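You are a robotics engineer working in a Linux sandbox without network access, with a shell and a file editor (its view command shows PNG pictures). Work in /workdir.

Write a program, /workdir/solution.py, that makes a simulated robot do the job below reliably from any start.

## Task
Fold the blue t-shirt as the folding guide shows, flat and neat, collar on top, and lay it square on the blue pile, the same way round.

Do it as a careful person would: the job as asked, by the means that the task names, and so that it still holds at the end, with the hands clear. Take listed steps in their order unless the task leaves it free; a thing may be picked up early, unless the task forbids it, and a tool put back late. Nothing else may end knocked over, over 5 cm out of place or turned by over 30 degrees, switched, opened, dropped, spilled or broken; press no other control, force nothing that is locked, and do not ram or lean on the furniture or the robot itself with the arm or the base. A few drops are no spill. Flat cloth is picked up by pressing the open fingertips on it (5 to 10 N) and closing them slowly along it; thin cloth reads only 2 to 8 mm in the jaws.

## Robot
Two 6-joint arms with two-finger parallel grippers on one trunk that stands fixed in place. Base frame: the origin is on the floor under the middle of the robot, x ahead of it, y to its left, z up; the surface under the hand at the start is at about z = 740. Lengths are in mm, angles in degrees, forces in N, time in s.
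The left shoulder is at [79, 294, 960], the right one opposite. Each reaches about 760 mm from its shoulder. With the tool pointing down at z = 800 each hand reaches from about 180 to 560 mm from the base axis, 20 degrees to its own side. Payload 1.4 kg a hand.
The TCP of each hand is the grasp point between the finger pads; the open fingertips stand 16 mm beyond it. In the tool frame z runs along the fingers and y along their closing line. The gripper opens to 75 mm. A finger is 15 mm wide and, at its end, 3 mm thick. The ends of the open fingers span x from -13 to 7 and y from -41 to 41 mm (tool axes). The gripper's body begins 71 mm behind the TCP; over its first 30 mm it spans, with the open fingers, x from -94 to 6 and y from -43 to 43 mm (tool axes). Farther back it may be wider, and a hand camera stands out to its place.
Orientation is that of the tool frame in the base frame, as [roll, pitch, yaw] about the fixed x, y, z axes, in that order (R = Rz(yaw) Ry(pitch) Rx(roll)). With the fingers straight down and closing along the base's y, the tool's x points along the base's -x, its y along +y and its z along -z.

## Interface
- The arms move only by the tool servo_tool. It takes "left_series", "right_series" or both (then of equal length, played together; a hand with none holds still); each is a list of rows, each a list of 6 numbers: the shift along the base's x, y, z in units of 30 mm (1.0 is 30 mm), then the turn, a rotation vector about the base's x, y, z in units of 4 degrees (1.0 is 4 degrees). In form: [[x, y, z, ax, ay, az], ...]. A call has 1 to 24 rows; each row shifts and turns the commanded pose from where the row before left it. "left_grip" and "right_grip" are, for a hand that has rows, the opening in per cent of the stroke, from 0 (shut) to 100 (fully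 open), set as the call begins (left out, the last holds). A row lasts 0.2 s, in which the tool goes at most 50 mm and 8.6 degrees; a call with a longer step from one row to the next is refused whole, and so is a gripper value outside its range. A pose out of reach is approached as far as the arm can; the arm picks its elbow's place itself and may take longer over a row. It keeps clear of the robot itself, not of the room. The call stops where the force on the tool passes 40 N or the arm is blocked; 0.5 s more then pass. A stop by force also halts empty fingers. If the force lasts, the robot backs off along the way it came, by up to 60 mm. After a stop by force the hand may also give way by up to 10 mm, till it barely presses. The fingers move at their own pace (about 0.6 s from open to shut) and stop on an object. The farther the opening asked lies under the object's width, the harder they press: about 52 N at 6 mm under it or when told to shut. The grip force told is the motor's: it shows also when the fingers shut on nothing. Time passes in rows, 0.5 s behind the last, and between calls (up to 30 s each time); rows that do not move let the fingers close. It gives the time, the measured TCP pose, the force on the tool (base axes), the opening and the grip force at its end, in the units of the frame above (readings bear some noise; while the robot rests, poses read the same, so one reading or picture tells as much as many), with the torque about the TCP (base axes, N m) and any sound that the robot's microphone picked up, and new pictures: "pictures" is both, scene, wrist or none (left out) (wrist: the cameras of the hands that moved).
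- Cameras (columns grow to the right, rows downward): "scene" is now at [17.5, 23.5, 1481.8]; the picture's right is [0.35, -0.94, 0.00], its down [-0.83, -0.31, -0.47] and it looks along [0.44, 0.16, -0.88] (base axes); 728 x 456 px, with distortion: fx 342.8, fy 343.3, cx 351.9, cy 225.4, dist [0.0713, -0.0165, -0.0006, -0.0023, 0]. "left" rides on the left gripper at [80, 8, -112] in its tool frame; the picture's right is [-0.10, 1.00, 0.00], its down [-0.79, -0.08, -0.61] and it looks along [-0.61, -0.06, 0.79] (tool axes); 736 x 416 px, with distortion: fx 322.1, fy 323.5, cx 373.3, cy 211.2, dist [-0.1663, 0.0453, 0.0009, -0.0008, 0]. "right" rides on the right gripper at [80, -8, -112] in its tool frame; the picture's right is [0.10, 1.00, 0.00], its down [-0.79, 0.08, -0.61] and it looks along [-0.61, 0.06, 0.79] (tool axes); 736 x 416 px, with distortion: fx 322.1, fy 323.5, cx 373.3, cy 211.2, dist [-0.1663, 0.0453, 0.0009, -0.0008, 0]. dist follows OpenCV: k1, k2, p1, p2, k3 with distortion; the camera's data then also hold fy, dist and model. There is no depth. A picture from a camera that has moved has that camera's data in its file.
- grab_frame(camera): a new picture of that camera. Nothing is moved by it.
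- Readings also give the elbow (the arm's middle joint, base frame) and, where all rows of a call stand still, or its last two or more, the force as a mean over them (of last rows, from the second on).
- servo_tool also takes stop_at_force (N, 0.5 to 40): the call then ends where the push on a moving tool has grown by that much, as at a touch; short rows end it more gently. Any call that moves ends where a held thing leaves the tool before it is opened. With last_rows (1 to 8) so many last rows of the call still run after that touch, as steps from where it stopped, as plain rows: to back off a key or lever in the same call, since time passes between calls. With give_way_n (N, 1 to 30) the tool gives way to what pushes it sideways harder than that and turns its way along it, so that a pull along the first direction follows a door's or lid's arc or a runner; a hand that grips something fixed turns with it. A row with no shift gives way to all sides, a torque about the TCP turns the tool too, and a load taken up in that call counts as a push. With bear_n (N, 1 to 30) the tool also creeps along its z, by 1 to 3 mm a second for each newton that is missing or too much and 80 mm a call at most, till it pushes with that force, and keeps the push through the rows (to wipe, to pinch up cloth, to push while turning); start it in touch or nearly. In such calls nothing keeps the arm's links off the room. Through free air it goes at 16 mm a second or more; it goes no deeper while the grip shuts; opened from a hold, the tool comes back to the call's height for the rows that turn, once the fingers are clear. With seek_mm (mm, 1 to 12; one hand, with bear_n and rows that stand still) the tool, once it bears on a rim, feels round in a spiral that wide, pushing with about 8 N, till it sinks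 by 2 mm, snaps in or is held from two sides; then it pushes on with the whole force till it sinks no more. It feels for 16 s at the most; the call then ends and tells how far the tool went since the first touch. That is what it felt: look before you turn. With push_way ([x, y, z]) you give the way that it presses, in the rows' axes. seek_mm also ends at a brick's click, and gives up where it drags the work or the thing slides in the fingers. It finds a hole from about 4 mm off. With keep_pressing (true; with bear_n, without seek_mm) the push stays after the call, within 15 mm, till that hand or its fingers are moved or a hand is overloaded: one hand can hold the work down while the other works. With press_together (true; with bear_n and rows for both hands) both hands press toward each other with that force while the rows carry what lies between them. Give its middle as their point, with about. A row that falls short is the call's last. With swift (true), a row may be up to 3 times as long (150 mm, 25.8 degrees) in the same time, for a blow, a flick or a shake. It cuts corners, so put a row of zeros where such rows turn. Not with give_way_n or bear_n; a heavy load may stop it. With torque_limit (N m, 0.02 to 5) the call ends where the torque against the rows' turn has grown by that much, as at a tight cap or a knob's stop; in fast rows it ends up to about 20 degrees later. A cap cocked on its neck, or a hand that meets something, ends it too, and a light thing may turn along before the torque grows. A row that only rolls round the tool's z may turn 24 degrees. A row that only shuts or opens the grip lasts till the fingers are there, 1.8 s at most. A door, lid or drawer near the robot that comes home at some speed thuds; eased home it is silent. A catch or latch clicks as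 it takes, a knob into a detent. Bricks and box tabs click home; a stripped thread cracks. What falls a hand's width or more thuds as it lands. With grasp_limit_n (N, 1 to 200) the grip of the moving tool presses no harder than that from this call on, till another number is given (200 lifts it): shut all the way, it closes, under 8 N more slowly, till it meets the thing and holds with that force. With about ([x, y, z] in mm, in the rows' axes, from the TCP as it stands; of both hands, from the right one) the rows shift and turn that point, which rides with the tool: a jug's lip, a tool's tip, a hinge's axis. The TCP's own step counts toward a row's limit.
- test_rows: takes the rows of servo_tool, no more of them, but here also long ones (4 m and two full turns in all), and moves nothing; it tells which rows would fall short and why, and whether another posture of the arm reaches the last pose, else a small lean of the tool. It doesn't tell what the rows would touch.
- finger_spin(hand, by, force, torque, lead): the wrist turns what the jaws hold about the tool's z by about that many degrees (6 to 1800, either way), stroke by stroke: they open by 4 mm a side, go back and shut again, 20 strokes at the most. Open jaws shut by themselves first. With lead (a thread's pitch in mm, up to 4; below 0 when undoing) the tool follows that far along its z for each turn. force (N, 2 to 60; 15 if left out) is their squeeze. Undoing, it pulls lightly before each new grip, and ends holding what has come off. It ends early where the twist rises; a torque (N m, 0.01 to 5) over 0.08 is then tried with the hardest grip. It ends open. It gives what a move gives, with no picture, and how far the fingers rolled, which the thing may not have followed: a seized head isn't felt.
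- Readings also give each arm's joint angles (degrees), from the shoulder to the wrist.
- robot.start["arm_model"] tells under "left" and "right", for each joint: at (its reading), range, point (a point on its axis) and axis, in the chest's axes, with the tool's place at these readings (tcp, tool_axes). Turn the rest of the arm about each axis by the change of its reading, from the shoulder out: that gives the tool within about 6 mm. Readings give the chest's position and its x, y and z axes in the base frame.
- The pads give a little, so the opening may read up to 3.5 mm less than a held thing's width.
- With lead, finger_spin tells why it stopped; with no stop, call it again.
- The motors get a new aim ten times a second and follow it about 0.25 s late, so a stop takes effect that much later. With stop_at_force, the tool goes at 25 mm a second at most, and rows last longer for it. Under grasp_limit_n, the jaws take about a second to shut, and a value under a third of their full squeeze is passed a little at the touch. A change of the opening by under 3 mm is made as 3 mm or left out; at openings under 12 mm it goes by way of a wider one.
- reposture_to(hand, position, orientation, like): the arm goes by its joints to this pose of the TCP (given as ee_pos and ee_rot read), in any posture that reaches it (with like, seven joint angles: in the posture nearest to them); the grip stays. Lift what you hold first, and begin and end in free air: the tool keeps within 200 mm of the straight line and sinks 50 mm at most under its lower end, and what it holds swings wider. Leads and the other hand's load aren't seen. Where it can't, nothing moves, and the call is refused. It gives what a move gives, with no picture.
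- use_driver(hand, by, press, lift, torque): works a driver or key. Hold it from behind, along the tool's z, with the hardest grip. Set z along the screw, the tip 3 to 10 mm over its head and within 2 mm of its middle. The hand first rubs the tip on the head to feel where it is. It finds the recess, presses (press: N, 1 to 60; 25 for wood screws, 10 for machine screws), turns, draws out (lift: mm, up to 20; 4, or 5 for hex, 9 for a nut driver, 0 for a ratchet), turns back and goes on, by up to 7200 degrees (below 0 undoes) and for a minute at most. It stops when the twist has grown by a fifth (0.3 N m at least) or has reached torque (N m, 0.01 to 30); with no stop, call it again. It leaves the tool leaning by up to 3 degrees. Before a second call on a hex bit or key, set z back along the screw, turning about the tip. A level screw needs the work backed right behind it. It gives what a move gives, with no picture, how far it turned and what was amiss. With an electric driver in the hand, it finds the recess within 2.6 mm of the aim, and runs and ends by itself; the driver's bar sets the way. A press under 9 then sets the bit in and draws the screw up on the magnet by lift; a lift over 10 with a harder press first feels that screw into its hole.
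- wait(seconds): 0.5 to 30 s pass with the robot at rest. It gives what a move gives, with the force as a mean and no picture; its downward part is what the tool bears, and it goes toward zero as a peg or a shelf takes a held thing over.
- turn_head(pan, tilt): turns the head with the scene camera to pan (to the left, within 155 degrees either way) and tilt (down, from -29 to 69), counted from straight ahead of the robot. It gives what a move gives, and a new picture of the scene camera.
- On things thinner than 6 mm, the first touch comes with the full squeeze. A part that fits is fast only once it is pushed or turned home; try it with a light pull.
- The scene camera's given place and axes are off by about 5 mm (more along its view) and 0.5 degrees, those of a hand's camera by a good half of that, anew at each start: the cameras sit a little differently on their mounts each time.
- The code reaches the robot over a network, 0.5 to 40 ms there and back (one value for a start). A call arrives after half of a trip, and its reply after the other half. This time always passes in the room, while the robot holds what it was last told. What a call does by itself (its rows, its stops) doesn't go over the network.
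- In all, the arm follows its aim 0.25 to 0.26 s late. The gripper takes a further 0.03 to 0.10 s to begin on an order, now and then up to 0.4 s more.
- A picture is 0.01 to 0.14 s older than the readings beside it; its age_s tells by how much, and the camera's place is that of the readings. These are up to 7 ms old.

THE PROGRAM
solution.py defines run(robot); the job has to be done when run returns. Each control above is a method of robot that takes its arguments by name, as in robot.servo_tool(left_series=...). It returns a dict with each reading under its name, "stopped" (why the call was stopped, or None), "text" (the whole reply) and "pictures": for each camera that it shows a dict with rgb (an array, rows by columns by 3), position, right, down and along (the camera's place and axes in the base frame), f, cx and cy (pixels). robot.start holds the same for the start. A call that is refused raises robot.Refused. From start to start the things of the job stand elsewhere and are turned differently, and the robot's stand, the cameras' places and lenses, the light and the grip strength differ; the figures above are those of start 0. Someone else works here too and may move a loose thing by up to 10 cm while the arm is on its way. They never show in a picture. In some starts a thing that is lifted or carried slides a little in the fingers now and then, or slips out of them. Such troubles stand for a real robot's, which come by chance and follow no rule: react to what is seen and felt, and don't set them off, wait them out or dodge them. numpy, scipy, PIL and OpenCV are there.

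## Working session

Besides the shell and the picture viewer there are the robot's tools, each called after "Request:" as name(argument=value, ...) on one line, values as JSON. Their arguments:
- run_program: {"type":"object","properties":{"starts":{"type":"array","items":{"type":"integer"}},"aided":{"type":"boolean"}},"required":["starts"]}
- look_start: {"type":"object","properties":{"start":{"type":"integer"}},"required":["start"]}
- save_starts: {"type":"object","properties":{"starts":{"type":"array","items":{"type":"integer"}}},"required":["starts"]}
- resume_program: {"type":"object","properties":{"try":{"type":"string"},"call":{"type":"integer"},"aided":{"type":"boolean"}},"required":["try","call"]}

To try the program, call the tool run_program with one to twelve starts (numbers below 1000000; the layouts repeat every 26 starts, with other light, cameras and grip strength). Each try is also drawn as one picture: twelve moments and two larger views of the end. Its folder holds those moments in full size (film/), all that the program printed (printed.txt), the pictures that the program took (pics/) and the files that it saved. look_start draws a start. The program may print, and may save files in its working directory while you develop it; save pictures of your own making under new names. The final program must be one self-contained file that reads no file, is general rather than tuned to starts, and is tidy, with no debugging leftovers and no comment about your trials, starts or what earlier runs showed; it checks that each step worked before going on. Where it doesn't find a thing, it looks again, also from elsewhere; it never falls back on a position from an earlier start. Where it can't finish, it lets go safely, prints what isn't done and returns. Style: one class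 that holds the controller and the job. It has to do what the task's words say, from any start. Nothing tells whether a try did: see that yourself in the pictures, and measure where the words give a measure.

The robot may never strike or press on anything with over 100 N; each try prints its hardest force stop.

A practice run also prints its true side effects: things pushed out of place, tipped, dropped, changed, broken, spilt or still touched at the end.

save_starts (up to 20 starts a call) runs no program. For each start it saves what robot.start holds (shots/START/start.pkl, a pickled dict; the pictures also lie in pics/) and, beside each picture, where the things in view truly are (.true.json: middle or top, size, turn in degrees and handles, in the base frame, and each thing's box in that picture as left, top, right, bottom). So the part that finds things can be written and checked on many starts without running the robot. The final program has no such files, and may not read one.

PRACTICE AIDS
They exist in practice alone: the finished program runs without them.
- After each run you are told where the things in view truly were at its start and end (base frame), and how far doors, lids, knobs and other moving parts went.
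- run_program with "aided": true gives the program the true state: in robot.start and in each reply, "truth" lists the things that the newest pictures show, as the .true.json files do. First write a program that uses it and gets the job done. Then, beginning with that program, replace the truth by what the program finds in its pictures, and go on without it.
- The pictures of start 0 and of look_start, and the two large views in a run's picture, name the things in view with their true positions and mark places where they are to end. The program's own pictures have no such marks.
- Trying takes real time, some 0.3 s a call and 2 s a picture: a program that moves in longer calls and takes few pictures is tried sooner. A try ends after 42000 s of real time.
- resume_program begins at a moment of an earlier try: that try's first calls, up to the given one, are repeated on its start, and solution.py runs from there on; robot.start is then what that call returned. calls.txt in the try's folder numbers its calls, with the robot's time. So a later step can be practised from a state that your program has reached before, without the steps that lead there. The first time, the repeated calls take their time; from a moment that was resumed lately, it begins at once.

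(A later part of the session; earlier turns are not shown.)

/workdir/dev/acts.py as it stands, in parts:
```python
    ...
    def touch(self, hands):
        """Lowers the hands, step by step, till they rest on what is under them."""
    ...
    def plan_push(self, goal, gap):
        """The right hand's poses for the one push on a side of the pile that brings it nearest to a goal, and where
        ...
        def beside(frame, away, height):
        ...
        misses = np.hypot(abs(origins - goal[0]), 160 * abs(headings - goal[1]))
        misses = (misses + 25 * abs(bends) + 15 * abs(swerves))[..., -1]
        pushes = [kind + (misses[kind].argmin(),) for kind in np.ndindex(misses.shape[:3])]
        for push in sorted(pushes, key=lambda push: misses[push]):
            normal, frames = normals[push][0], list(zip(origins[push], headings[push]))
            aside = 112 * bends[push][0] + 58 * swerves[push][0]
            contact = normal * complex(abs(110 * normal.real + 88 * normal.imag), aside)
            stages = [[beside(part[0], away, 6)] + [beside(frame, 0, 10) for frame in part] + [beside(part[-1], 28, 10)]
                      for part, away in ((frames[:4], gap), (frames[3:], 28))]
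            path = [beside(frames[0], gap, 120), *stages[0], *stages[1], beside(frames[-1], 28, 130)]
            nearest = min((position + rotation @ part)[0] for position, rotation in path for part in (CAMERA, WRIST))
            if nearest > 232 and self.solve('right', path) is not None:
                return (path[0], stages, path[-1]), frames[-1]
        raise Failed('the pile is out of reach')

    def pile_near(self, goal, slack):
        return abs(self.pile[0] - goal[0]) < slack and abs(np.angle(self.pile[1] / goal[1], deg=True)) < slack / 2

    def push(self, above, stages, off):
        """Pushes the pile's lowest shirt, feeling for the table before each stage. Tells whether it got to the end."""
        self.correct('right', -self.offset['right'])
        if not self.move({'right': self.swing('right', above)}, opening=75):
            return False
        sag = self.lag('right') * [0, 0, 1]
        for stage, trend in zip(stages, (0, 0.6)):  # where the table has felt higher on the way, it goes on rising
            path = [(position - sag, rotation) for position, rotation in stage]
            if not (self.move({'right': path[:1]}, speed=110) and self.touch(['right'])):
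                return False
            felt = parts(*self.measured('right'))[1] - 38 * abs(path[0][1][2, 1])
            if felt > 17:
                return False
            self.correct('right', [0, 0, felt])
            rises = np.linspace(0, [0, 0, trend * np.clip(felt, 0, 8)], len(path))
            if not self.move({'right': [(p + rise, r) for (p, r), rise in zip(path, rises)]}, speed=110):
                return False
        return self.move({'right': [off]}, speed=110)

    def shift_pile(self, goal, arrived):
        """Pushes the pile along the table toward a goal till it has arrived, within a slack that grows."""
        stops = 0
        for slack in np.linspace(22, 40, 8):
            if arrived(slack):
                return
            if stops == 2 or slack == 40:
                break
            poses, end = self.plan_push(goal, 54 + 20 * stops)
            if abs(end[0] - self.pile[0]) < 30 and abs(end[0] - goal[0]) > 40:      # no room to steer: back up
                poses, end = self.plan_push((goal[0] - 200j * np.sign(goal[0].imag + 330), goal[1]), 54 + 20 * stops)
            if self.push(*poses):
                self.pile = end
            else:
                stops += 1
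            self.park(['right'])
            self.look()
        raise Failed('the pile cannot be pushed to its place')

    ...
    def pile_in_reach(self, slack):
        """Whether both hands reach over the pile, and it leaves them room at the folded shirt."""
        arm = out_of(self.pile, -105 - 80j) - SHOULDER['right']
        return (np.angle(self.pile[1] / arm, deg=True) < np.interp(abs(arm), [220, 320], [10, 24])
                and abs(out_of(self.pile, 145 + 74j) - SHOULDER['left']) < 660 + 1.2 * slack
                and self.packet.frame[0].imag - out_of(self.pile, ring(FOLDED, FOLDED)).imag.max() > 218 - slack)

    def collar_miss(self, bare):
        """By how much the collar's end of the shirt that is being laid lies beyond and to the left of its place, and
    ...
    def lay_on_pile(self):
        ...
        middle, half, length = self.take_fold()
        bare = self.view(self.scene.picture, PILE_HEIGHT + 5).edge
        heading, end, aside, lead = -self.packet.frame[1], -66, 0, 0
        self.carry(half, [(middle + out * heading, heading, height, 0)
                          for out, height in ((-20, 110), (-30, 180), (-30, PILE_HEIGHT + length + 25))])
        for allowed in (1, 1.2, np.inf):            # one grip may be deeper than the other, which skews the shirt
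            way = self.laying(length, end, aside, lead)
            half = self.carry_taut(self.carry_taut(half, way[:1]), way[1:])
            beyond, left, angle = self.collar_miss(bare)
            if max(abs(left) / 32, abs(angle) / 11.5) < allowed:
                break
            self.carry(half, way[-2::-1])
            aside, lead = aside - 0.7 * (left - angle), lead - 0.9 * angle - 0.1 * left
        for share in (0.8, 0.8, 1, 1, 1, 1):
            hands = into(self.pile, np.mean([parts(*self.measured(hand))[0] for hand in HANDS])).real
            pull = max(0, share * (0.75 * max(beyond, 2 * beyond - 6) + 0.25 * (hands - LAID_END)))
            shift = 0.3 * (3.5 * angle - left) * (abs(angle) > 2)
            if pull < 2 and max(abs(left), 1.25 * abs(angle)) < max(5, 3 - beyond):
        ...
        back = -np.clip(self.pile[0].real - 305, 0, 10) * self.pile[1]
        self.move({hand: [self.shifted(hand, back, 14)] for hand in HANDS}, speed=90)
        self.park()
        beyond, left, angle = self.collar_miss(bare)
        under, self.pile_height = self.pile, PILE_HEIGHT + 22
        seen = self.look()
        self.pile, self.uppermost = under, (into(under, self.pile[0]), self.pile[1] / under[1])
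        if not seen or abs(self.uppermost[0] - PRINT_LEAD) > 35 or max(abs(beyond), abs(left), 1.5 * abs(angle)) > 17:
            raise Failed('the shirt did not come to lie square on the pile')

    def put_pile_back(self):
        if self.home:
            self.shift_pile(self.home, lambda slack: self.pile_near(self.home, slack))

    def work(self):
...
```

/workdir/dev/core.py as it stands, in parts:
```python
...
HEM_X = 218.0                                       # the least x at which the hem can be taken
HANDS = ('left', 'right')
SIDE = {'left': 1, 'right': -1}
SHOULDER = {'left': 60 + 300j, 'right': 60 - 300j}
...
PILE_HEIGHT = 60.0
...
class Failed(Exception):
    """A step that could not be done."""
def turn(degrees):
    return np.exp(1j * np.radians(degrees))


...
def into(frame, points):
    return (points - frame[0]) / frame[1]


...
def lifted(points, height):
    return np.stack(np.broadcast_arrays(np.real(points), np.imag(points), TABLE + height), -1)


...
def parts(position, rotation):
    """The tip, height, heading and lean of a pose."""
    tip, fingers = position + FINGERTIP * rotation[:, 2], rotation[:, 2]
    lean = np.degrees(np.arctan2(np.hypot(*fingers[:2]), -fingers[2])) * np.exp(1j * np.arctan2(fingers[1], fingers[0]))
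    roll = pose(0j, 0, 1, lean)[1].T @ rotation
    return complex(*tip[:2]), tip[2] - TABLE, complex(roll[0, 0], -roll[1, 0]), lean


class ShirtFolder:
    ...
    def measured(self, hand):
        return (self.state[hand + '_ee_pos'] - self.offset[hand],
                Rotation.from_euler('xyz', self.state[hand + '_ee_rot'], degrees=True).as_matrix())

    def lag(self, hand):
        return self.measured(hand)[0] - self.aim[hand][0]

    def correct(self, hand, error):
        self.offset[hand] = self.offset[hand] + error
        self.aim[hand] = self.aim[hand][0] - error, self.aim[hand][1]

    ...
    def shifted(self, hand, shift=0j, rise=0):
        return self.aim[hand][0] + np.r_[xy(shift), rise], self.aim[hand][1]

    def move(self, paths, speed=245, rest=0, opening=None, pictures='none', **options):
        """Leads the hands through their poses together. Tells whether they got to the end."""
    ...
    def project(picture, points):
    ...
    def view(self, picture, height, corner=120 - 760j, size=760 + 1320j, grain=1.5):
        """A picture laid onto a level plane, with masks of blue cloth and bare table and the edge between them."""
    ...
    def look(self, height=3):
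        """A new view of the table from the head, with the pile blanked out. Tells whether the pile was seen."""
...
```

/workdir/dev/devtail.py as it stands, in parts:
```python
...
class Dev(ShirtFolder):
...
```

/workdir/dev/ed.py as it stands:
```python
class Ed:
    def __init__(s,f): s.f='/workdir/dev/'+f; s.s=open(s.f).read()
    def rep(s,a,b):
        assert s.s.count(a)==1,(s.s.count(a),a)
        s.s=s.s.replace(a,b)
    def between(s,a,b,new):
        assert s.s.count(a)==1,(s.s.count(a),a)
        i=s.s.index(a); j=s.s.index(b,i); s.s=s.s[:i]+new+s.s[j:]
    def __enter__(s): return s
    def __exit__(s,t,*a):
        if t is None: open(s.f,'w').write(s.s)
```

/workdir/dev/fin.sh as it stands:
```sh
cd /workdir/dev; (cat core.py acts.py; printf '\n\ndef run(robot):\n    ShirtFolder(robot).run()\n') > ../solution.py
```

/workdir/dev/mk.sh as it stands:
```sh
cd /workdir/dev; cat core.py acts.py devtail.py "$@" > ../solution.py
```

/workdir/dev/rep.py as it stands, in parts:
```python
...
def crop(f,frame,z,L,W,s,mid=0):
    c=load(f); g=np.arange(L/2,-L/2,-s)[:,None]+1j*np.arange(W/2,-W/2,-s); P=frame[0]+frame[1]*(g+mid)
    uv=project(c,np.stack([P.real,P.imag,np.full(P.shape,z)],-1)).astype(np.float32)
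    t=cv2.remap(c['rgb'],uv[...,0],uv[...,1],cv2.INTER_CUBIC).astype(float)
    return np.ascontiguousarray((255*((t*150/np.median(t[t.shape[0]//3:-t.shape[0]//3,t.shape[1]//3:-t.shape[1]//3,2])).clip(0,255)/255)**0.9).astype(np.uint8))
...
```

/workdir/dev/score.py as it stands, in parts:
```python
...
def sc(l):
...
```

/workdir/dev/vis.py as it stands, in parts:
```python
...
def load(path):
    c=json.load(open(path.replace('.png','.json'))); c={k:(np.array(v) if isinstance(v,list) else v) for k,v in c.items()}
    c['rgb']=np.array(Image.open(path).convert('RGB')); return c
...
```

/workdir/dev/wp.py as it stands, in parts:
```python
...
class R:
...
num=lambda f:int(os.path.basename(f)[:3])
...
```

View /tmp/a.png

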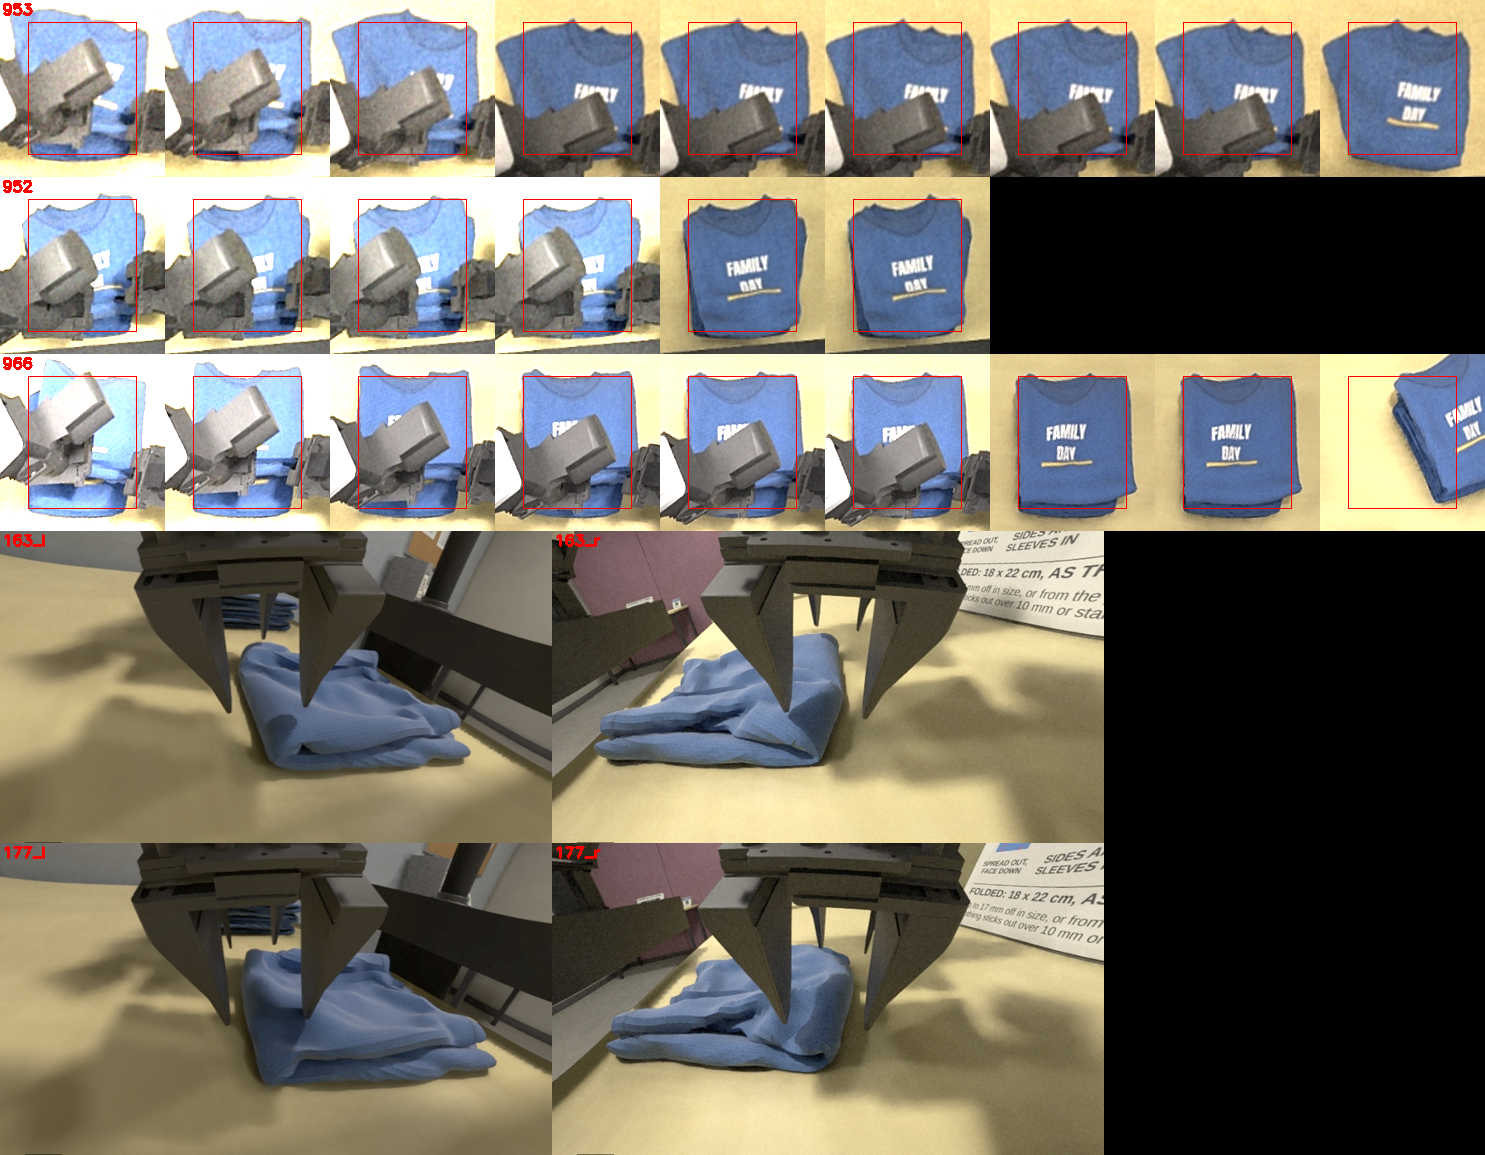

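```bash
cd /workdir/dev; cat > gw.py <<'EOF'
import sys,glob,re,numpy as np
from score import sc
rows=[]
for d in sorted(glob.glob('/workdir/runs/*')):
    k=int(d.split('/')[-1][:3])
    if k<int(sys.argv[1]): continue
    try: T=open(d+'/log.txt').read().split('STAGE lay_on_pile')[1]
    except Exception: continue
    if 'MISS' not in T: continue
    A=T.split('MISS')[0].split('\n'); M=[list(map(float,m.split())) for m in re.findall(r'MISS \[(.*?)\]',T)]
    w=lambda l:float(l.split(' w ')[1].split()[0]); pos=lambda l:np.array(list(map(float,re.findall(r'\[(.*?)\]',l)[0].split())))
    P={h:[l for l in A if 'pinch.press '+h in l] for h in 'lr'}; C={h:[l for l in A if '.carry '+h in l][-1] for h in 'lr'}
    L=[l for l in T.split('\n') if ' look ' in l]
    rows.append((M[0][2],'%s n%d w %.1f %.1f -> %.1f %.1f z %.0f %.0f first %3d %3d %3d last %3d %3d %3d | %s'%(d[-12:].replace('_start',' '),len(P['l']),w(P['l'][-1]),w(P['r'][-1]),w(C['l']),w(C['r']),pos(P['l'][-1])[2],pos(P['r'][-1])[2],*M[0],*M[-1],' '.join(sc(L[-1]).split()[i] for i in (0,-3)) if sc(L[-1])!='unseen' else '')))
print(len(rows))
for i,(a,r) in enumerate(sorted(rows)):
    if abs(a)>=7 or i%4==0: print(r)
EOF
python3 gw.py 74
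```

```text
62
076 862 n1 w 6.3 6.3 -> 5.4 5.4 z 754 759 first  14 -17 -14 last   1  -3   2 | 216x187 14
100 914 n1 w 5.2 6.0 -> 4.8 5.6 z 755 759 first  16 -13 -14 last   6  -2  -3 | 227x179 14
075 871 n1 w 4.6 6.6 -> 3.7 6.1 z 754 759 first   9 -14 -10 last -10 -11   3 | 219x187 16
075 790 n1 w 5.0 6.0 -> 4.3 5.7 z 758 758 first   6  -5  -9 last  -3   0  -2 | 214x184 19
080 884 n1 w 5.2 5.0 -> 4.8 4.8 z 756 758 first   5  -4  -9 last   4   1   0 | 220x180 11
100 862 n1 w 5.4 6.9 -> 5.1 6.0 z 755 758 first  16 -12  -9 last   6  -2  -1 | 227x183 9
100 758 n1 w 5.9 6.9 -> 5.0 5.9 z 756 758 first  16 -23  -8 last  -9 -13   0 | 210x179 14
074 862 n1 w 5.7 4.5 -> 5.4 4.2 z 755 760 first   4 -17  -5 last   8  -1   2 | 227x182 13
080 907 n1 w 5.9 8.2 -> 5.1 6.2 z 758 758 first   6 -12  -3 last  -2  -3  -1 | 230x176 8
107 940 n1 w 6.8 4.6 -> 6.1 4.2 z 754 760 first  10 -16  -2 last  -3 -14   6 | 
080 888 n1 w 6.2 5.1 -> 6.2 4.7 z 756 758 first  10 -10  -1 last   3   0   2 | 222x169 15
074 780 n1 w 6.0 7.2 -> 5.5 6.0 z 756 759 first   6   4   0 last   7  -1  -1 | 231x185 7
076 828 n1 w 6.4 7.4 -> 5.4 5.8 z 759 758 first   7   8   0 last  -2   1   2 | 218x178 8
076 866 n1 w 5.4 6.0 -> 5.0 5.6 z 758 758 first   4  -5   1 last  -5  -2   1 | 212x173 12
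080 890 n1 w 5.4 5.1 -> 4.6 4.6 z 758 759 first   5   2   2 last   1   0  -2 | 227x185 8
076 834 n1 w 8.1 5.9 -> 6.2 5.7 z 759 760 first   3   7   3 last   0   1  -2 | 235x180 10
106 940 n3 w 7.6 4.9 -> 6.8 4.6 z 757 759 first   6  -4   3 last  -2  -5   1 | 
080 906 n1 w 6.1 3.6 -> 5.4 3.2 z 758 758 first   7   8   5 last  -2   2   1 | 204x180 20
074 866 n1 w 5.8 6.2 -> 5.6 6.2 z 758 759 first   0   4   7 last  -8  -8   6 | 218x163 21
075 796 n1 w 5.6 5.5 -> 5.3 5.2 z 758 758 first   4   6   7 last  -6   3   3 | 227x167 17
075 866 n1 w 6.8 6.0 -> 6.4 5.6 z 758 759 first   2   2   7 last  -4   1   2 | 216x162 22
076 796 n1 w 5.6 5.9 -> 4.5 5.5 z 758 757 first  12   7   7 last  -4   4   3 | 222x182 9
076 794 n1 w 6.3 6.3 -> 5.5 5.5 z 759 757 first  11  10   8 last  -4   6   1 | 225x180 9
076 870 n1 w 5.3 6.4 -> 4.1 5.3 z 758 760 first   5   3   8 last  -2   0   5 | 216x176 8
074 794 n1 w 6.7 4.8 -> 5.5 4.8 z 758 757 first  14   7   9 last  -1   3   5 | 226x179 15
074 828 n3 w 6.1 3.5 -> 5.4 3.5 z 758 759 first  -3  12   9 last -10   6   6 | 201x166 23
075 870 n1 w 6.0 6.4 -> 5.1 5.8 z 759 759 first  -5   2   9 last  -7  -8   6 | 214x162 22
075 794 n1 w 7.8 6.3 -> 6.3 5.5 z 759 758 first  14  14  12 last  -3   5  -1 | 233x166 18
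100 900 n1 w 5.9 5.6 -> 5.2 5.2 z 758 758 first  -1  10  12 last  -8   7   8 | 217x173 14
```

```bash
cd /workdir/dev; cat > /tmp/e.py <<'EOF'
from ed import Ed
with Ed('acts.py') as e:
    e.rep("""        for slack in np.linspace(22, 40, 8):
            if arrived(slack):
                return
            if stops == 2 or slack == 40:""", """        for slack in (22, 31, 35, 38, 41, 43, 45):
            if arrived(slack):
                return
            if stops == 2 or slack == 45:""")
    e.rep("< 660 + 1.2 * slack", "< 668 + 0.75 * slack")
    e.rep("imag.max() > 218 - slack)", "imag.max() > 211 - slack / 2)")
    e.rep("""            self.shift_pile(self.home, lambda slack: self.pile_near(self.home, slack))
""", """            home, self.home = self.home, None
            goal = complex(max(home[0].real, PILE_X), home[0].imag), home[1]
            self.shift_pile(goal, lambda slack: self.pile_near(home, slack))
""")
    e.rep("abs(angle) / 11.5) < allowed", "abs(angle) / np.clip(11 + 0.4 * beyond, 9.5, 13.5)) < allowed")
    e.rep("""        beyond, left, angle = self.collar_miss(bare)
        under, self.pile_height""", """        self.check_laid(bare)

    def check_laid(self, bare):
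        beyond, left, angle = self.collar_miss(bare)
        under, self.pile_height""")
    e.rep("""            raise Failed('the shirt did not come to lie square on the pile')
""", """            raise Failed('the shirt did not come to lie square on the pile')
        edge = into(self.pile, self.view(self.scene.picture, PILE_HEIGHT + 5).edge)
        if np.sum((abs(edge.real - 40) < 80) & (abs(edge.imag) > 125) & (abs(edge.imag) < 200)) > 15:
            raise Failed('a side of the shirt has come unfolded')
""")
with Ed('core.py') as e:
    e.rep("""HANDS = ('left', 'right')
""", """PILE_X = 310.0                                      # the least x at which the laid shirt keeps clear of that base
HANDS = ('left', 'right')
""")
EOF
PYTHONPATH=. python3 /tmp/e.py; awk 'length>120' core.py acts.py
cat > ck.py <<'EOF'
"""ck.py rundirs: replay the last check"""
import sys,glob,os; sys.path.insert(0,'/workdir/dev')
from wp import S,R,num,load,np
def one(d):
    r=R(); f=S.ShirtFolder(r)
    Ls=set(map(num,glob.glob(d+'/pics/*_left.png'))); Rs=set(map(num,glob.glob(d+'/pics/*_right.png')))
    F=sorted(glob.glob(d+'/pics/*_scene.png')); n=sorted(Ls&Rs)[-1]
    r.pic=load([p for p in F if num(p)<n][-1]); f.look(); f.look(); bare=f.view(r.pic,65).edge
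    G=[p for p in F if num(p)>n]; k=[i for i in range(1,len(G)) if num(G[i])==num(G[i-1])+1]
    if not k: return d[-3:]+' -'
    r.pic=load(G[k[0]]); m=''
    try: f.check_laid(bare)
    except S.Failed as e: m=' '+str(e)
    e=S.into(f.pile,f.view(r.pic,65).edge); e=e.imag[(abs(e.real-40)<80)&(abs(e.imag)<200)]
    return '%s:%d,%d%s'%(d[-3:],e.max(),e.min(),m)
if __name__=='__main__':
    from multiprocessing import Pool
    print(' | '.join(Pool(2).map(one,sys.argv[1:])))
EOF
python3 ck.py ../runs/108_* ../runs/105_* ../runs/101_* ../runs/083_*
```

```text
945:107,-99 | 946:94,-96 | 947:96,-92 | 948:94,-94 | 949:109,-199 a side of the shirt has come unfolded | 950:98,-88 | 951:95,-94 | 952:99,-107 | 953:133,-111 a side of the shirt has come unfolded | 962:99,-94 | 966:95,-100 | 992:96,-92 | 928:98,-94 | 934:107,-95 | 935:92,-103 | 936:100,-102 | 937:103,-106 | 938:103,-104 | 939:97,-90 | 940 - | 941:104,-100 | 942:100,-94 | 943:101,-97 | 944:108,-101 | 922:97,-95 | 923:107,-105 | 924:98,-95 | 925:115,-106 | 926:96,-86 | 927:96,-98 | 928 - | 929:97,-105 | 930:94,-92 | 931:99,-89 | 932:97,-88 | 933:99,-98 | 910:100,-100 | 911:102,-106 | 912:95,-99 | 913:98,-99 | 914:129,-122 the shirt did not come to lie square on the pile | 915:100,-97 | 916:102,-100 | 917:99,-97 | 918:95,-100 | 919:98,-95 | 920:95,-94 | 921:98,-94
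```

```bash
cd /workdir/dev; python3 - <<'EOF'
from wp import *
from PIL import Image
r=R(); f=S.ShirtFolder(r); p=load('/workdir/runs/108_start949/pics/187_scene.png'); v=f.view(p,65)
c,ro=f.project(p,S.lifted(v.edge,65)); im=(255*(p['rgb']/255*1.3).clip(0,1)**0.8).astype(np.uint8); im[ro.astype(int),c.astype(int)]=(255,0,0)
Image.fromarray(im[50:330,280:700]).resize((1050,700)).save('/tmp/a.png')
EOF
```

```text
(no output)
```

View /tmp/a.png

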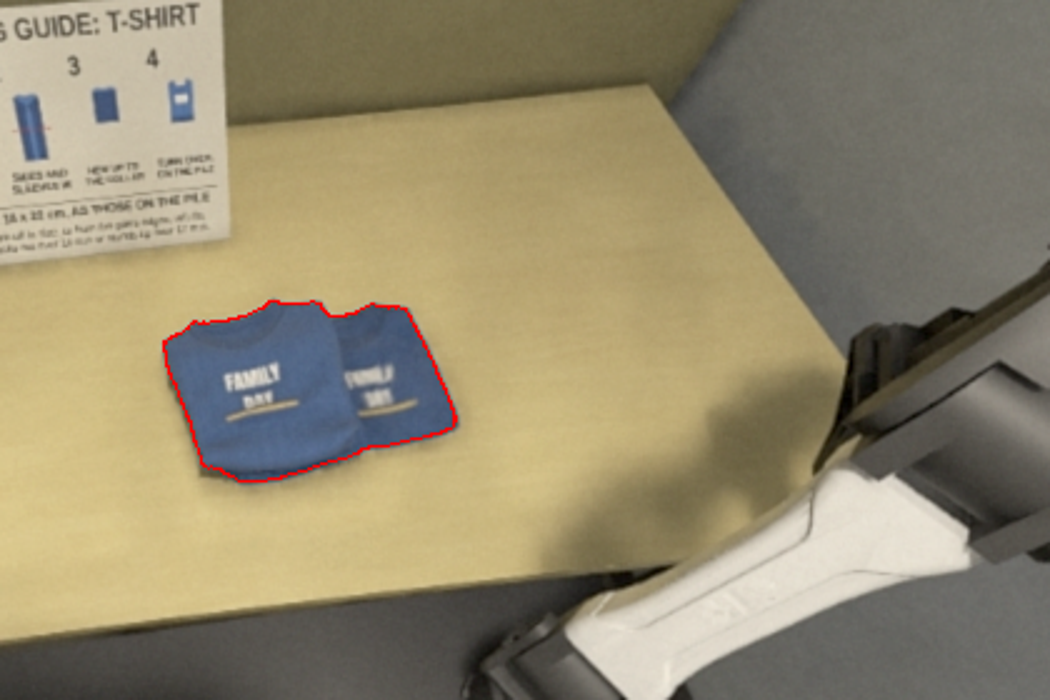

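```bash
cd /workdir/dev; ls ../runs/108_start949/film; sed -n 96,132p ../runs/108_start949/calls.txt | awk '{printf "%s:%s%s ", $1,$2,($4=="servo_tool"?"":"G")}'; python3 - <<'EOF'
from PIL import Image
import numpy as np,glob
d='/workdir/runs/108_start949/'
fs=[d+'pics/%d_scene.png'%n for n in (115,134,147)]+glob.glob(d+'film/04_*')
T=[]
for f in fs:
    im=Image.open(f).convert('RGB'); s=im.width/728
    t=np.array(im.crop([int(s*v) for v in (320,90,620,290)]).resize((660,440),Image.BICUBIC)); T.append((255*(t/255*1.3).clip(0,1)**0.8).astype(np.uint8))
Image.fromarray(np.vstack([np.hstack(T[:2]),np.hstack(T[2:])])).save('/tmp/a.png')
EOF
grep -h FELT ../runs/100_*/log.txt | tr '\n' ' ' | cut -c1-900
```

```text
00_0s.png
01_38s.png
02_71s.png
03_117s.png
04_171s.png
05_213s.png
06_259s.png
07_295s.png
08_338s.png
09_408s.png
10_452s.png
11_522s.png
96:133.2 97:136.2 98:136.2G 99:142.0 100:143.7 101:144.5 102:145.2 103:145.9 104:146.7 105:149.0 106:149.8 107:150.5 108:151.3 109:152.0 110:152.8 111:154.9 112:156.7 113:160.6 114:160.6G 115:162.9 116:164.7 117:165.5 118:166.2 119:167.0 120:167.7 121:171.3 122:172.0 123:175.3 124:177.1 125:179.4 126:179.5G 127:179.6G 128:184.3 129:185.3 130:186.0 131:186.8 132:187.5 FELT [0.  0.  2.4] True FELT [0.  0.  4.1] True FELT [ 0.   0.  -1.7] True FELT [0.  0.  4.2] True FELT [0.  0.  2.7] True FELT [0. 0. 4.] True FELT [ 0.   0.  -1.6] True FELT [0.  0.  4.2] True FELT [0.  0.  4.2] True FELT [ 0.   0.  -0.7] True FELT [0.  0.  4.3] True FELT [ 0.   0.  -1.6] False FELT [0.  0.  5.5] True FELT [0.  0.  3.4] True FELT [0.  0.  1.7] True FELT [0.  0.  9.7] True FELT [0. 0. 0.] True FELT [0.  0.  1.2] True FELT [0.  0.  2.7] True FELT [0. 0. 4.] True FELT [0.  0.  4.2] True FELT [ 0.   0.  -1.8] True FELT [ 0.   0.  -0.5] True FELT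 [0.  0.  1.8] True FELT [0.  0.  0.3] True FELT [0.  0.  2.2] True 
```

View /tmp/a.png

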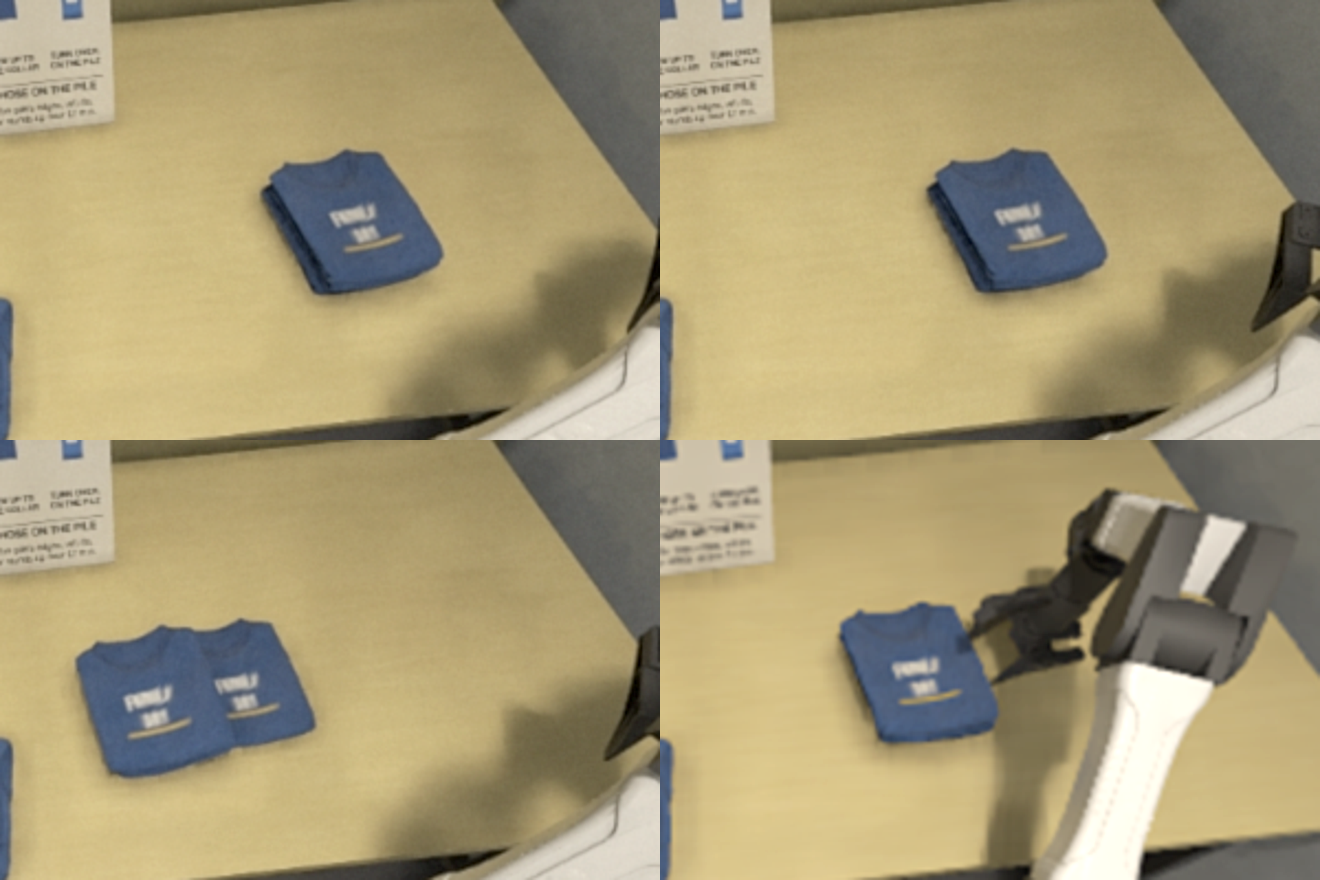

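```bash
cd /workdir/dev; cat > p9.py <<'EOF'
def run(robot):
    b=Dev(robot)
    def show():
        p,R=b.measured('right'); t=parts(p,R)
        print(np.round(t[0]),'low finger %.1f'%(t[1]-38*abs(R[2,1])),'tilt %.2f'%R[2,1],'aim z %.1f'%b.aim['right'][0][2],'z %.1f'%p[2],b.state['right_ft_force'],b.state['right_wrist_torque'])
    show()
    for i in range(10):
        b.move({'right':[b.shifted('right',rise=-2.5)]},pictures='wrist' if i==0 else 'none'); show()
        if b.state['right_ft_force'][2]>24: break
EOF
sh mk.sh p9.py
```

```text
(no output)
```

Request:
resume_program(try="108_start949", call=122, aided=true)

```text
start 949: the program ran to its end; ended at 177 s after 7 calls; force stops 0; side effects: family pile was pushed out of place; family pile is still touched; picture: runs/109_start949/film.png
truly, at the start (base frame, mm): blue t-shirt middle [482.0, -13.0, 742.0], its own corners (two of the hem, then the upper outer ends) [[258.0, -190.0, 742.0], [242.0, 143.0, 742.0], [584.0, 245.0, 743.0], [608.0, -259.0, 743.0]], the middle of its top edge [684.0, -3.0, 742.0], 100% lying open; folded blue t-shirt middle [482.0, -486.0, 792.0], turned -83.0 degrees
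truly, at the end (base frame, mm): blue t-shirt middle [346.0, 114.0, 752.0], its own corners (two of the hem, then the upper outer ends) [[249.0, 145.0, 744.0], [262.0, 98.0, 745.0], [341.0, 136.0, 749.0], [317.0, 50.0, 756.0]], the middle of its top edge [229.0, 140.0, 742.0], 28% lying open; folded blue t-shirt middle [493.0, -363.0, 750.0], turned -91.0 degrees; folded blue t-shirt middle [488.0, -348.0, 771.0], turned -87.0 degrees; folded blue t-shirt middle [481.0, -346.0, 792.0], turned -88.0 degrees
(487-451j) low finger 18.1 tilt 0.04 aim z 775.3 z 775.3 [-1.3, 1.4, 7.5] [-0.06, -0.37, -0.04]
(487-450j) low finger 17.3 tilt 0.05 aim z 772.8 z 774.7 [-1.6, 0.5, 10.2] [-0.04, -0.4, -0.04]
(488-449j) low finger 16.6 tilt 0.05 aim z 770.3 z 774.1 [1.4, -3.0, 13.6] [-0.02, -0.55, -0.06]
(488-449j) low finger 15.9 tilt 0.05 aim z 767.8 z 773.5 [-2.2, -1.0, 15.5] [-0.04, -0.6, -0.15]
(488-449j) low finger 15.0 tilt 0.06 aim z 765.3 z 772.9 [-1.4, -4.9, 19.0] [-0.03, -0.78, -0.15]
(488-448j) low finger 14.6 tilt 0.06 aim z 762.8 z 772.5 [-4.8, -3.1, 20.9] [-0.05, -0.79, -0.19]
(488-448j) low finger 14.2 tilt 0.06 aim z 760.3 z 772.1 [-4.6, -3.4, 23.4] [-0.08, -0.9, -0.23]
(488-448j) low finger 13.2 tilt 0.06 aim z 757.8 z 771.1 [-4.6, -5.0, 24.7] [-0.08, -0.99, -0.23]
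```

```bash
cd /workdir/dev; sh fin.sh; awk '/STAGE shift_pile/{f=1} /STAGE lay_on_pile/{f=0} f' ../runs/100_start906/log.txt | grep -E "push|touch|plan|FELT" | cut -c1-110 | head -40
```

```text
plan 449,-188 17deg goal 409,-200 3deg
95 push r t 137.5 [ 410.7 -583.9  881.5] off [ 0.1 -0.2 -0.2] F [-2.7, 2.5, -0.3] cop - w 74.9  
96 push r t 139.3 [ 407.7 -579.2  762.9] off [2.1 1.1 1. ] F [-3.1, 2.7, 0.1] cop - w 74.9  
97 touch r t 140.0 [ 408.2 -579.8  761. ] off [2.6 0.5 2.1] F [-0.3, -0.2, 0.2] cop - w 74.9  
98 touch r t 140.7 [ 408.  -579.5  759.6] off [2.4 0.8 3.7] F [-1.3, 0.4, 4.4] cop 24 w 74.9  
99 touch r t 141.5 [ 408.2 -579.4  759.1] off [2.6 0.9 5.1] F [-2.2, -0.9, 5.7] cop 36 w 74.9  
100 push r t 145.1 [ 547.4 -425.6  771.1] off [ 2.3 -0.  -1.3] F [3.1, -0.8, -0.9] cop - w 74.9  
101 push r t 145.8 [ 546.7 -424.9  769.2] off [1.8 0.8 1. ] F [-4.4, 1.7, 0.5] cop - w 74.9  
102 touch r t 146.6 [ 547.  -425.2  767.2] off [2.1 0.5 2. ] F [-0.3, 0.2, 1.2] cop - w 74.9  
103 touch r t 147.3 [ 547.  -425.1  763.9] off [2.1 0.6 1.6] F [-0.4, -0.2, 0.4] cop - w 74.9  
104 touch r t 148.0 [ 546.9 -424.5  760.6] off [2.  1.2 1.3] F [-2.5, 1.4, 1.6] cop - w 74.9  
105 touch r t 148.8 [ 547.  -424.9  758.9] off [2.1 0.8 2.4] F [-2.9, 1.3, 4.2] cop -16 w 74.9  
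106 touch r t 149.5 [ 546.9 -425.   758.5] off [2.  0.7 4. ] F [-2.4, 0.8, 4.4] cop -31 w 74.9  
107 touch r t 150.2 [ 546.8 -424.2  758.6] off [1.9 1.5 5.9] F [0.1, -0.6, 5.8] cop -45 w 74.9  
108 push r t 153.4 [ 525.4 -290.5  768.2] off [2.7 0.3 0.2] F [-4.7, 0.0, -0.2] cop - w 74.9  
109 push r t 155.1 [ 530.1 -287.4  890.9] off [ 1.4  0.7 -3.3] F [4.6, -0.8, -0.2] cop - w 74.9  
FELT [0. 0. 0.] True
plan 461,-444 -37deg goal 459,-440 -36deg
138 push r t 197.0 [445.6 -40.2 875.7] off [ 2.4  0.7 -7.3] F [-2.8, -3.0, -0.2] cop - w 74.9  
139 push r t 198.8 [441.6 -41.  765.7] off [ 4.6  0.9 -4.3] F [-1.9, -2.1, 0.0] cop - w 74.9  
140 touch r t 199.5 [441.2 -41.  763. ] off [ 4.2  0.9 -4. ] F [0.5, 0.3, 0.0] cop - w 74.9  
141 touch r t 200.2 [441.2 -41.1 760.3] off [ 4.2  0.8 -3.7] F [-0.1, 0.2, 0.0] cop - w 74.9  
142 touch r t 201.0 [441.  -41.5 757.8] off [ 4.   0.4 -3.2] F [0.7, 1.3, 4.3] cop -23 w 74.9  
143 touch r t 201.7 [441.  -41.5 757.4] off [ 4.   0.4 -1.7] F [-1.6, 0.3, 4.2] cop -29 w 74.9  
144 touch r t 202.4 [441.3 -41.6 757. ] off [ 4.3  0.3 -0.2] F [-2.3, -0.2, 7.0] cop -30 w 74.9  
145 push r t 206.0 [ 507.9 -194.5  768.4] off [ 4.   2.2 -5.7] F [-3.5, -1.1, 0.8] cop - w 74.9  
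146 push r t 206.7 [ 506.5 -195.   764.6] off [ 2.8  1.6 -5.3] F [-1.3, -0.9, 0.9] cop - w 74.9  
147 touch r t 207.4 [ 506.9 -194.8  761.8] off [ 3.2  1.8 -5.1] F [0.3, -0.6, 1.4] cop - w 74.9  
148 touch r t 208.2 [ 506.9 -194.7  758.7] off [ 3.2  1.9 -5.3] F [0.5, 0.2, 1.0] cop - w 74.9  
149 touch r t 208.9 [ 506.8 -195.5  757.9] off [ 3.1  1.1 -3.1] F [-3.0, 0.2, 3.3] cop - w 74.9  
150 touch r t 209.6 [ 506.8 -196.2  757.5] off [ 3.1  0.4 -1.3] F [-2.7, 0.6, 5.6] cop -33 w 74.9  
151 push r t 213.1 [ 549.9 -357.8  772.1] off [ 4.3  1.3 -5.8] F [-5.2, -0.1, 0.3] cop - w 74.9  
152 push r t 214.8 [ 552.4 -362.3  887.8] off [ 2.9  1.6 -8.5] F [4.9, 0.2, 0.5] cop - w 74.9  
FELT [0.  0.  1.2] True
```

```bash
cd /workdir/dev; cat > ft.py <<'EOF'
import sys,glob,re,numpy as np
V=lambda l:[np.array(list(map(float,m.replace(',',' ').split()))) for m in re.findall(r'\[(.*?)\]',l)[:3]]
rows=[]
for d in sorted(glob.glob('/workdir/runs/*')):
    if int(d.split('/')[-1][:3])<int(sys.argv[1]): continue
    try: T=open(d+'/log.txt').read()
    except Exception: continue
    for blk in re.findall(r'\nplan .*?\nFELT[^\n]*',T,re.S):
        L=[l for l in blk.split('\n') if re.match(r'\d+ (push|touch) r',l)]; I=[i for i,l in enumerate(L) if ' push ' in l]
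        if len(I)<5: continue
        p0=V(L[I[1]]); t1=V(L[I[2]-1]); e1=V(L[I[2]]); p1=V(L[I[3]]); t2=V(L[I[4]-1]); e2=V(L[I[4]])
        sag=V(L[0])[1][2]
        f1=t1[0][2]-(p0[0][2]-p0[1][2]+sag)+6; f2=t2[0][2]-(p1[0][2]-p1[1][2]+sag)+6
        rows.append((np.sign(e2[0][1]-p0[0][1]),e1[0][2]-t2[0][2],'%s %d,%d>%d,%d>%d,%d sag %.0f felt %.0f %.0f end1 %.0f'%(d[-3:],*p0[0][:2],*p1[0][:2],*e2[0][:2],sag,f1,f2,e1[0][2]-t2[0][2])))
for s in (1,-1):
    R=sorted(r for r in rows if r[0]==s); print(s,len(R),np.round([r[1] for r in R]))
    for r in R[:3]+R[-4:]: print('  ',r[2])
EOF
python3 ft.py 74
```

```text
1 32 [ 7.  8.  8.  9.  9. 10. 10. 10. 10. 10. 11. 11. 11. 11. 12. 12. 12. 12.
 12. 12. 12. 13. 13. 13. 13. 13. 13. 14. 14. 15. 16. 17.]
   905 454,-590>450,-558>450,-550 sag 2 felt 4 0 end1 7
   902 515,-501>523,-383>486,-313 sag 1 felt 2 -0 end1 8
   898 464,-500>434,-395>380,-321 sag -2 felt 3 -0 end1 8
   907 413,-569>320,-443>328,-339 sag -0 felt 6 -4 end1 14
   906 407,-578>545,-430>526,-299 sag 0 felt 4 -4 end1 15
   758 520,-463>471,-376>409,-316 sag -5 felt 5 -2 end1 16
   903 281,-672>393,-483>352,-325 sag -1 felt 10 -5 end1 17
-1 27 [ 5.  6.  6.  6.  6.  7.  9.  9. 10. 10. 10. 10. 10. 10. 11. 11. 11. 11.
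 11. 12. 12. 12. 13. 14. 14. 14. 15.]
   796 288,-124>282,-253>302,-350 sag 1 felt -3 4 end1 5
   900 305,-33>289,-200>298,-336 sag -2 felt -4 2 end1 6
   898 346,-46>321,-173>357,-252 sag -5 felt -3 3 end1 6
   862 372,-55>366,-162>379,-236 sag -5 felt 7 -3 end1 14
   902 408,-57>436,-160>467,-240 sag -7 felt 2 -2 end1 14
   888 372,-63>364,-170>380,-244 sag -5 felt 8 -3 end1 14
   886 396,-66>450,-222>482,-353 sag -7 felt 2 -2 end1 15
```

```bash
cd /workdir/dev; cat > /tmp/e.py <<'EOF'
from ed import Ed
with Ed('acts.py') as e:
    e.rep("""((frames[:4], gap), (frames[3:], 28))]
            path = [beside(frames[0], gap, 120), *stages[0], *stages[1], beside(frames[-1], 28, 130)]""",
"""((frames[:3], gap), (frames[2:5], 28), (frames[4:], 28))]
            path = [beside(frames[0], gap, 120), *sum(stages, []), beside(frames[-1], 28, 130)]""")
    e.between("        sag = self.lag('right') * [0, 0, 1]\n", "        return self.move({'right': [off]}, speed=110)", """        for stage, most, trend in zip(stages, (16, 9, 9), (-0.3, 0.4, 0.4)):
            sag = np.clip(self.lag('right'), [0, 0, -6], [0, 0, 1.5])
            path = [(position - sag, rotation) for position, rotation in stage]
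            if not (self.move({'right': path[:1]}, speed=110) and self.touch(['right'])):
                return False
            felt = parts(*self.measured('right'))[1] - 38 * abs(path[0][1][2, 1])
            if felt > most:                         # that is a shirt, not the table
                return False
            self.correct('right', [0, 0, felt])
            rises = np.linspace(0, [0, 0, trend * felt], len(path))     # the readings' error changes along the way
            if not self.move({'right': [(p + rise, r) for (p, r), rise in zip(path, rises)]}, speed=110):
                return False
""")
EOF
cat ed.py; PYTHONPATH=. python3 /tmp/e.py; awk 'length>120' core.py acts.py; sed -n '/def push/,/def take_fold/p' acts.py
```

```text
class Ed:
    def __init__(s,f): s.f='/workdir/dev/'+f; s.s=open(s.f).read()
    def rep(s,a,b):
        assert s.s.count(a)==1,(s.s.count(a),a)
        s.s=s.s.replace(a,b)
    def between(s,a,b,new):
        assert s.s.count(a)==1,(s.s.count(a),a)
        i=s.s.index(a); j=s.s.index(b,i); s.s=s.s[:i]+new+s.s[j:]
    def __enter__(s): return s
    def __exit__(s,t,*a):
        if t is None: open(s.f,'w').write(s.s)
    def push(self, above, stages, off):
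        """Pushes the pile's lowest shirt, feeling for the table before each stage. Tells whether it got to the end."""
        self.correct('right', -self.offset['right'])
        if not self.move({'right': self.swing('right', above)}, opening=75):
            return False
        for stage, most, trend in zip(stages, (16, 9, 9), (-0.3, 0.4, 0.4)):
            sag = np.clip(self.lag('right'), [0, 0, -6], [0, 0, 1.5])
            path = [(position - sag, rotation) for position, rotation in stage]
            if not (self.move({'right': path[:1]}, speed=110) and self.touch(['right'])):
                return False
            felt = parts(*self.measured('right'))[1] - 38 * abs(path[0][1][2, 1])
            if felt > most:                         # that is a shirt, not the table
                return False
            self.correct('right', [0, 0, felt])
            rises = np.linspace(0, [0, 0, trend * felt], len(path))     # the readings' error changes along the way
            if not self.move({'right': [(p + rise, r) for (p, r), rise in zip(path, rises)]}, speed=110):
                return False
        return self.move({'right': [off]}, speed=110)

    def shift_pile(self, goal, arrived):
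        """Pushes the pile along the table toward a goal till it has arrived, within a slack that grows."""
        stops = 0
        for slack in (22, 31, 35, 38, 41, 43, 45):
            if arrived(slack):
                return
            if stops == 2 or slack == 45:
                break
            poses, end = self.plan_push(goal, 54 + 20 * stops)
            if abs(end[0] - self.pile[0]) < 30 and abs(end[0] - goal[0]) > 40:      # no room to steer: back up
                poses, end = self.plan_push((goal[0] - 200j * np.sign(goal[0].imag + 330), goal[1]), 54 + 20 * stops)
            if self.push(*poses):
                self.pile = end
            else:
                stops += 1
            self.park(['right'])
            self.look()
        raise Failed('the pile cannot be pushed to its place')

    def take_fold(self):
```

```bash
cd /workdir/dev; cat > /tmp/e.py <<'EOF'
from ed import Ed
with Ed('acts.py') as e:
    e.rep("""        self.correct('right', -self.offset['right'])
""","")
    e.rep("""                break
            poses, end = self.plan_push(goal""","""                break
            self.correct('right', -self.offset['right'])
            poses, end = self.plan_push(goal""")
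EOF
PYTHONPATH=. python3 /tmp/e.py; cat > pf.py <<'EOF'
from wp import *
import time
print(sorted({round(pickle.load(open(p,'rb'))['chest position'][2]) for p in glob.glob('/workdir/shots/*/start.pkl')}))
fr=lambda f:'%d,%d %d'%(f[0].real,f[0].imag,round(np.angle(f[1],deg=True)))
def one(h):
    f=S.ShirtFolder(R()); o=[]
    for d,a in ((0,0),(-12+12j,0),(-12+12j,3),(12-12j,0),(12-12j,3),(12+12j,3),(-12-12j,3),(12-12j,-3)):
        f.pile=complex(*h[:2])+d,S.turn(h[2]+a); x=np.clip(f.pile[0].real-50,320,430); g=(x-200j,S.turn(np.interp(x,[320,400,430],[-5,0,8]))); t=time.time()
        try: o.append(fr(f.plan_push(g,54)[1])+' (%.0fs)'%(time.time()-t))
        except S.Failed: o.append('x')
    return str(h)+' '+' | '.join(o)
from multiprocessing import Pool
print('\n'.join(Pool(2).map(one,[(482,-486,7),(490,-494,-3),(490,-410,22),(481,-470,-1),(329,-523,-29),(400,-483,-29)])))
EOF
python3 pf.py; python3 - <<'EOF'
from wp import *
r=R(); f=S.ShirtFolder(r)
for n in (3,22,43,60,81,102,115,134):
    r.pic=load('/workdir/runs/108_start949/pics/%03d_scene.png'%n); s=f.look(); print(n,s,np.round(f.pile[0]),round(np.angle(f.pile[1],deg=True)),end=' | ')
EOF
```

```text
[960]
(482, -486, 7) 426,-204 7 (0s) | 416,-200 7 (0s) | 421,-199 10 (0s) | 434,-201 7 (0s) | 441,-199 10 (0s) | 426,-203 10 (0s) | 417,-199 10 (0s) | 426,-203 4 (0s)
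(490, -494, -3) 424,-208 12 (0s) | 436,-199 11 (0s) | 421,-201 14 (0s) | 427,-206 13 (0s) | 435,-203 16 (0s) | 425,-207 14 (0s) | 429,-199 0 (0s) | 439,-195 10 (0s)
(490, -410, 22) 427,-196 11 (0s) | 428,-197 12 (0s) | 425,-198 4 (0s) | 437,-200 10 (0s) | 424,-196 13 (0s) | 429,-205 4 (0s) | 424,-206 3 (0s) | 436,-201 7 (0s)
(481, -470, -1) 435,-203 13 (0s) | 421,-200 -1 (0s) | 424,-199 2 (0s) | 441,-200 13 (0s) | 438,-192 2 (0s) | 428,-196 2 (0s) | 417,-200 2 (0s) | 435,-202 10 (0s)
(329, -523, -29) 319,-203 4 (0s) | 315,-206 2 (0s) | 336,-188 -10 (0s) | 326,-208 5 (0s) | 351,-188 -8 (0s) | 323,-206 5 (0s) | 330,-196 -9 (0s) | 334,-193 3 (0s)
(400, -483, -29) 398,-178 2 (0s) | 367,-200 13 (0s) | 379,-181 4 (0s) | 406,-182 3 (0s) | 394,-190 5 (0s) | 403,-181 4 (0s) | 370,-190 5 (0s) | 390,-203 13 (0s)
3 True (470-474j) 7 | 22 True (471-476j) 9 | 43 True (470-474j) 6 | 60 True (471-476j) 9 | 81 True (470-474j) 6 | 102 True (470-474j) 7 | 115 True (470-475j) 7 | 134 True (471-482j) 4 | 
```

```bash
cd /workdir/dev; python3 - <<'EOF'
from wp import *
fr=lambda f:'%d,%d %d'%(f[0].real,f[0].imag,round(np.angle(f[1],deg=True)))
f=S.ShirtFolder(R())
for off in ((0,0,0),(-10,-20,0),(10,-20,3),(15,-30,5),(25,-30,5),(-20,10,0),(10,20,0),(-25,25,0)):
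    f.offset['right']=np.array(off,float); f.pile=470-475j,S.turn(7)
    print(off,fr(f.plan_push((420-204j,S.turn(5.3)),54)[1]),end=' | ')
EOF
ls ../runs/108_start949/pics | sed -n 36,48p | tr '\n' ' '; sed -n 80,99p ../runs/108_start949/calls.txt | awk '{printf "%s:%s%s ", $1,$2,($4=="servo_tool"?"":"G")}'
```

```text
(0, 0, 0) 416,-201 7 | (-10, -20, 0) 416,-201 7 | (10, -20, 3) 471,-489 7 | (15, -30, 5) 471,-489 7 | (25, -30, 5) 471,-489 7 | (-20, 10, 0) 416,-201 7 | (10, 20, 0) 416,-201 7 | (-25, 25, 0) 416,-201 7 | 095_scene.png 097_scene.json 097_scene.png 102_scene.json 102_scene.png 115_scene.json 115_scene.png 134_scene.json 134_scene.png 147_scene.json 147_scene.png 148_scene.json 148_scene.png 80:102.4 81:102.5G 82:106.3 83:106.4G 84:112.0 85:113.0 86:117.2 87:117.2G 88:122.3 89:123.0 90:123.8 91:124.5 92:125.2 93:126.0 94:126.7 95:132.1 96:133.2 97:136.2 98:136.2G 99:142.0 
```

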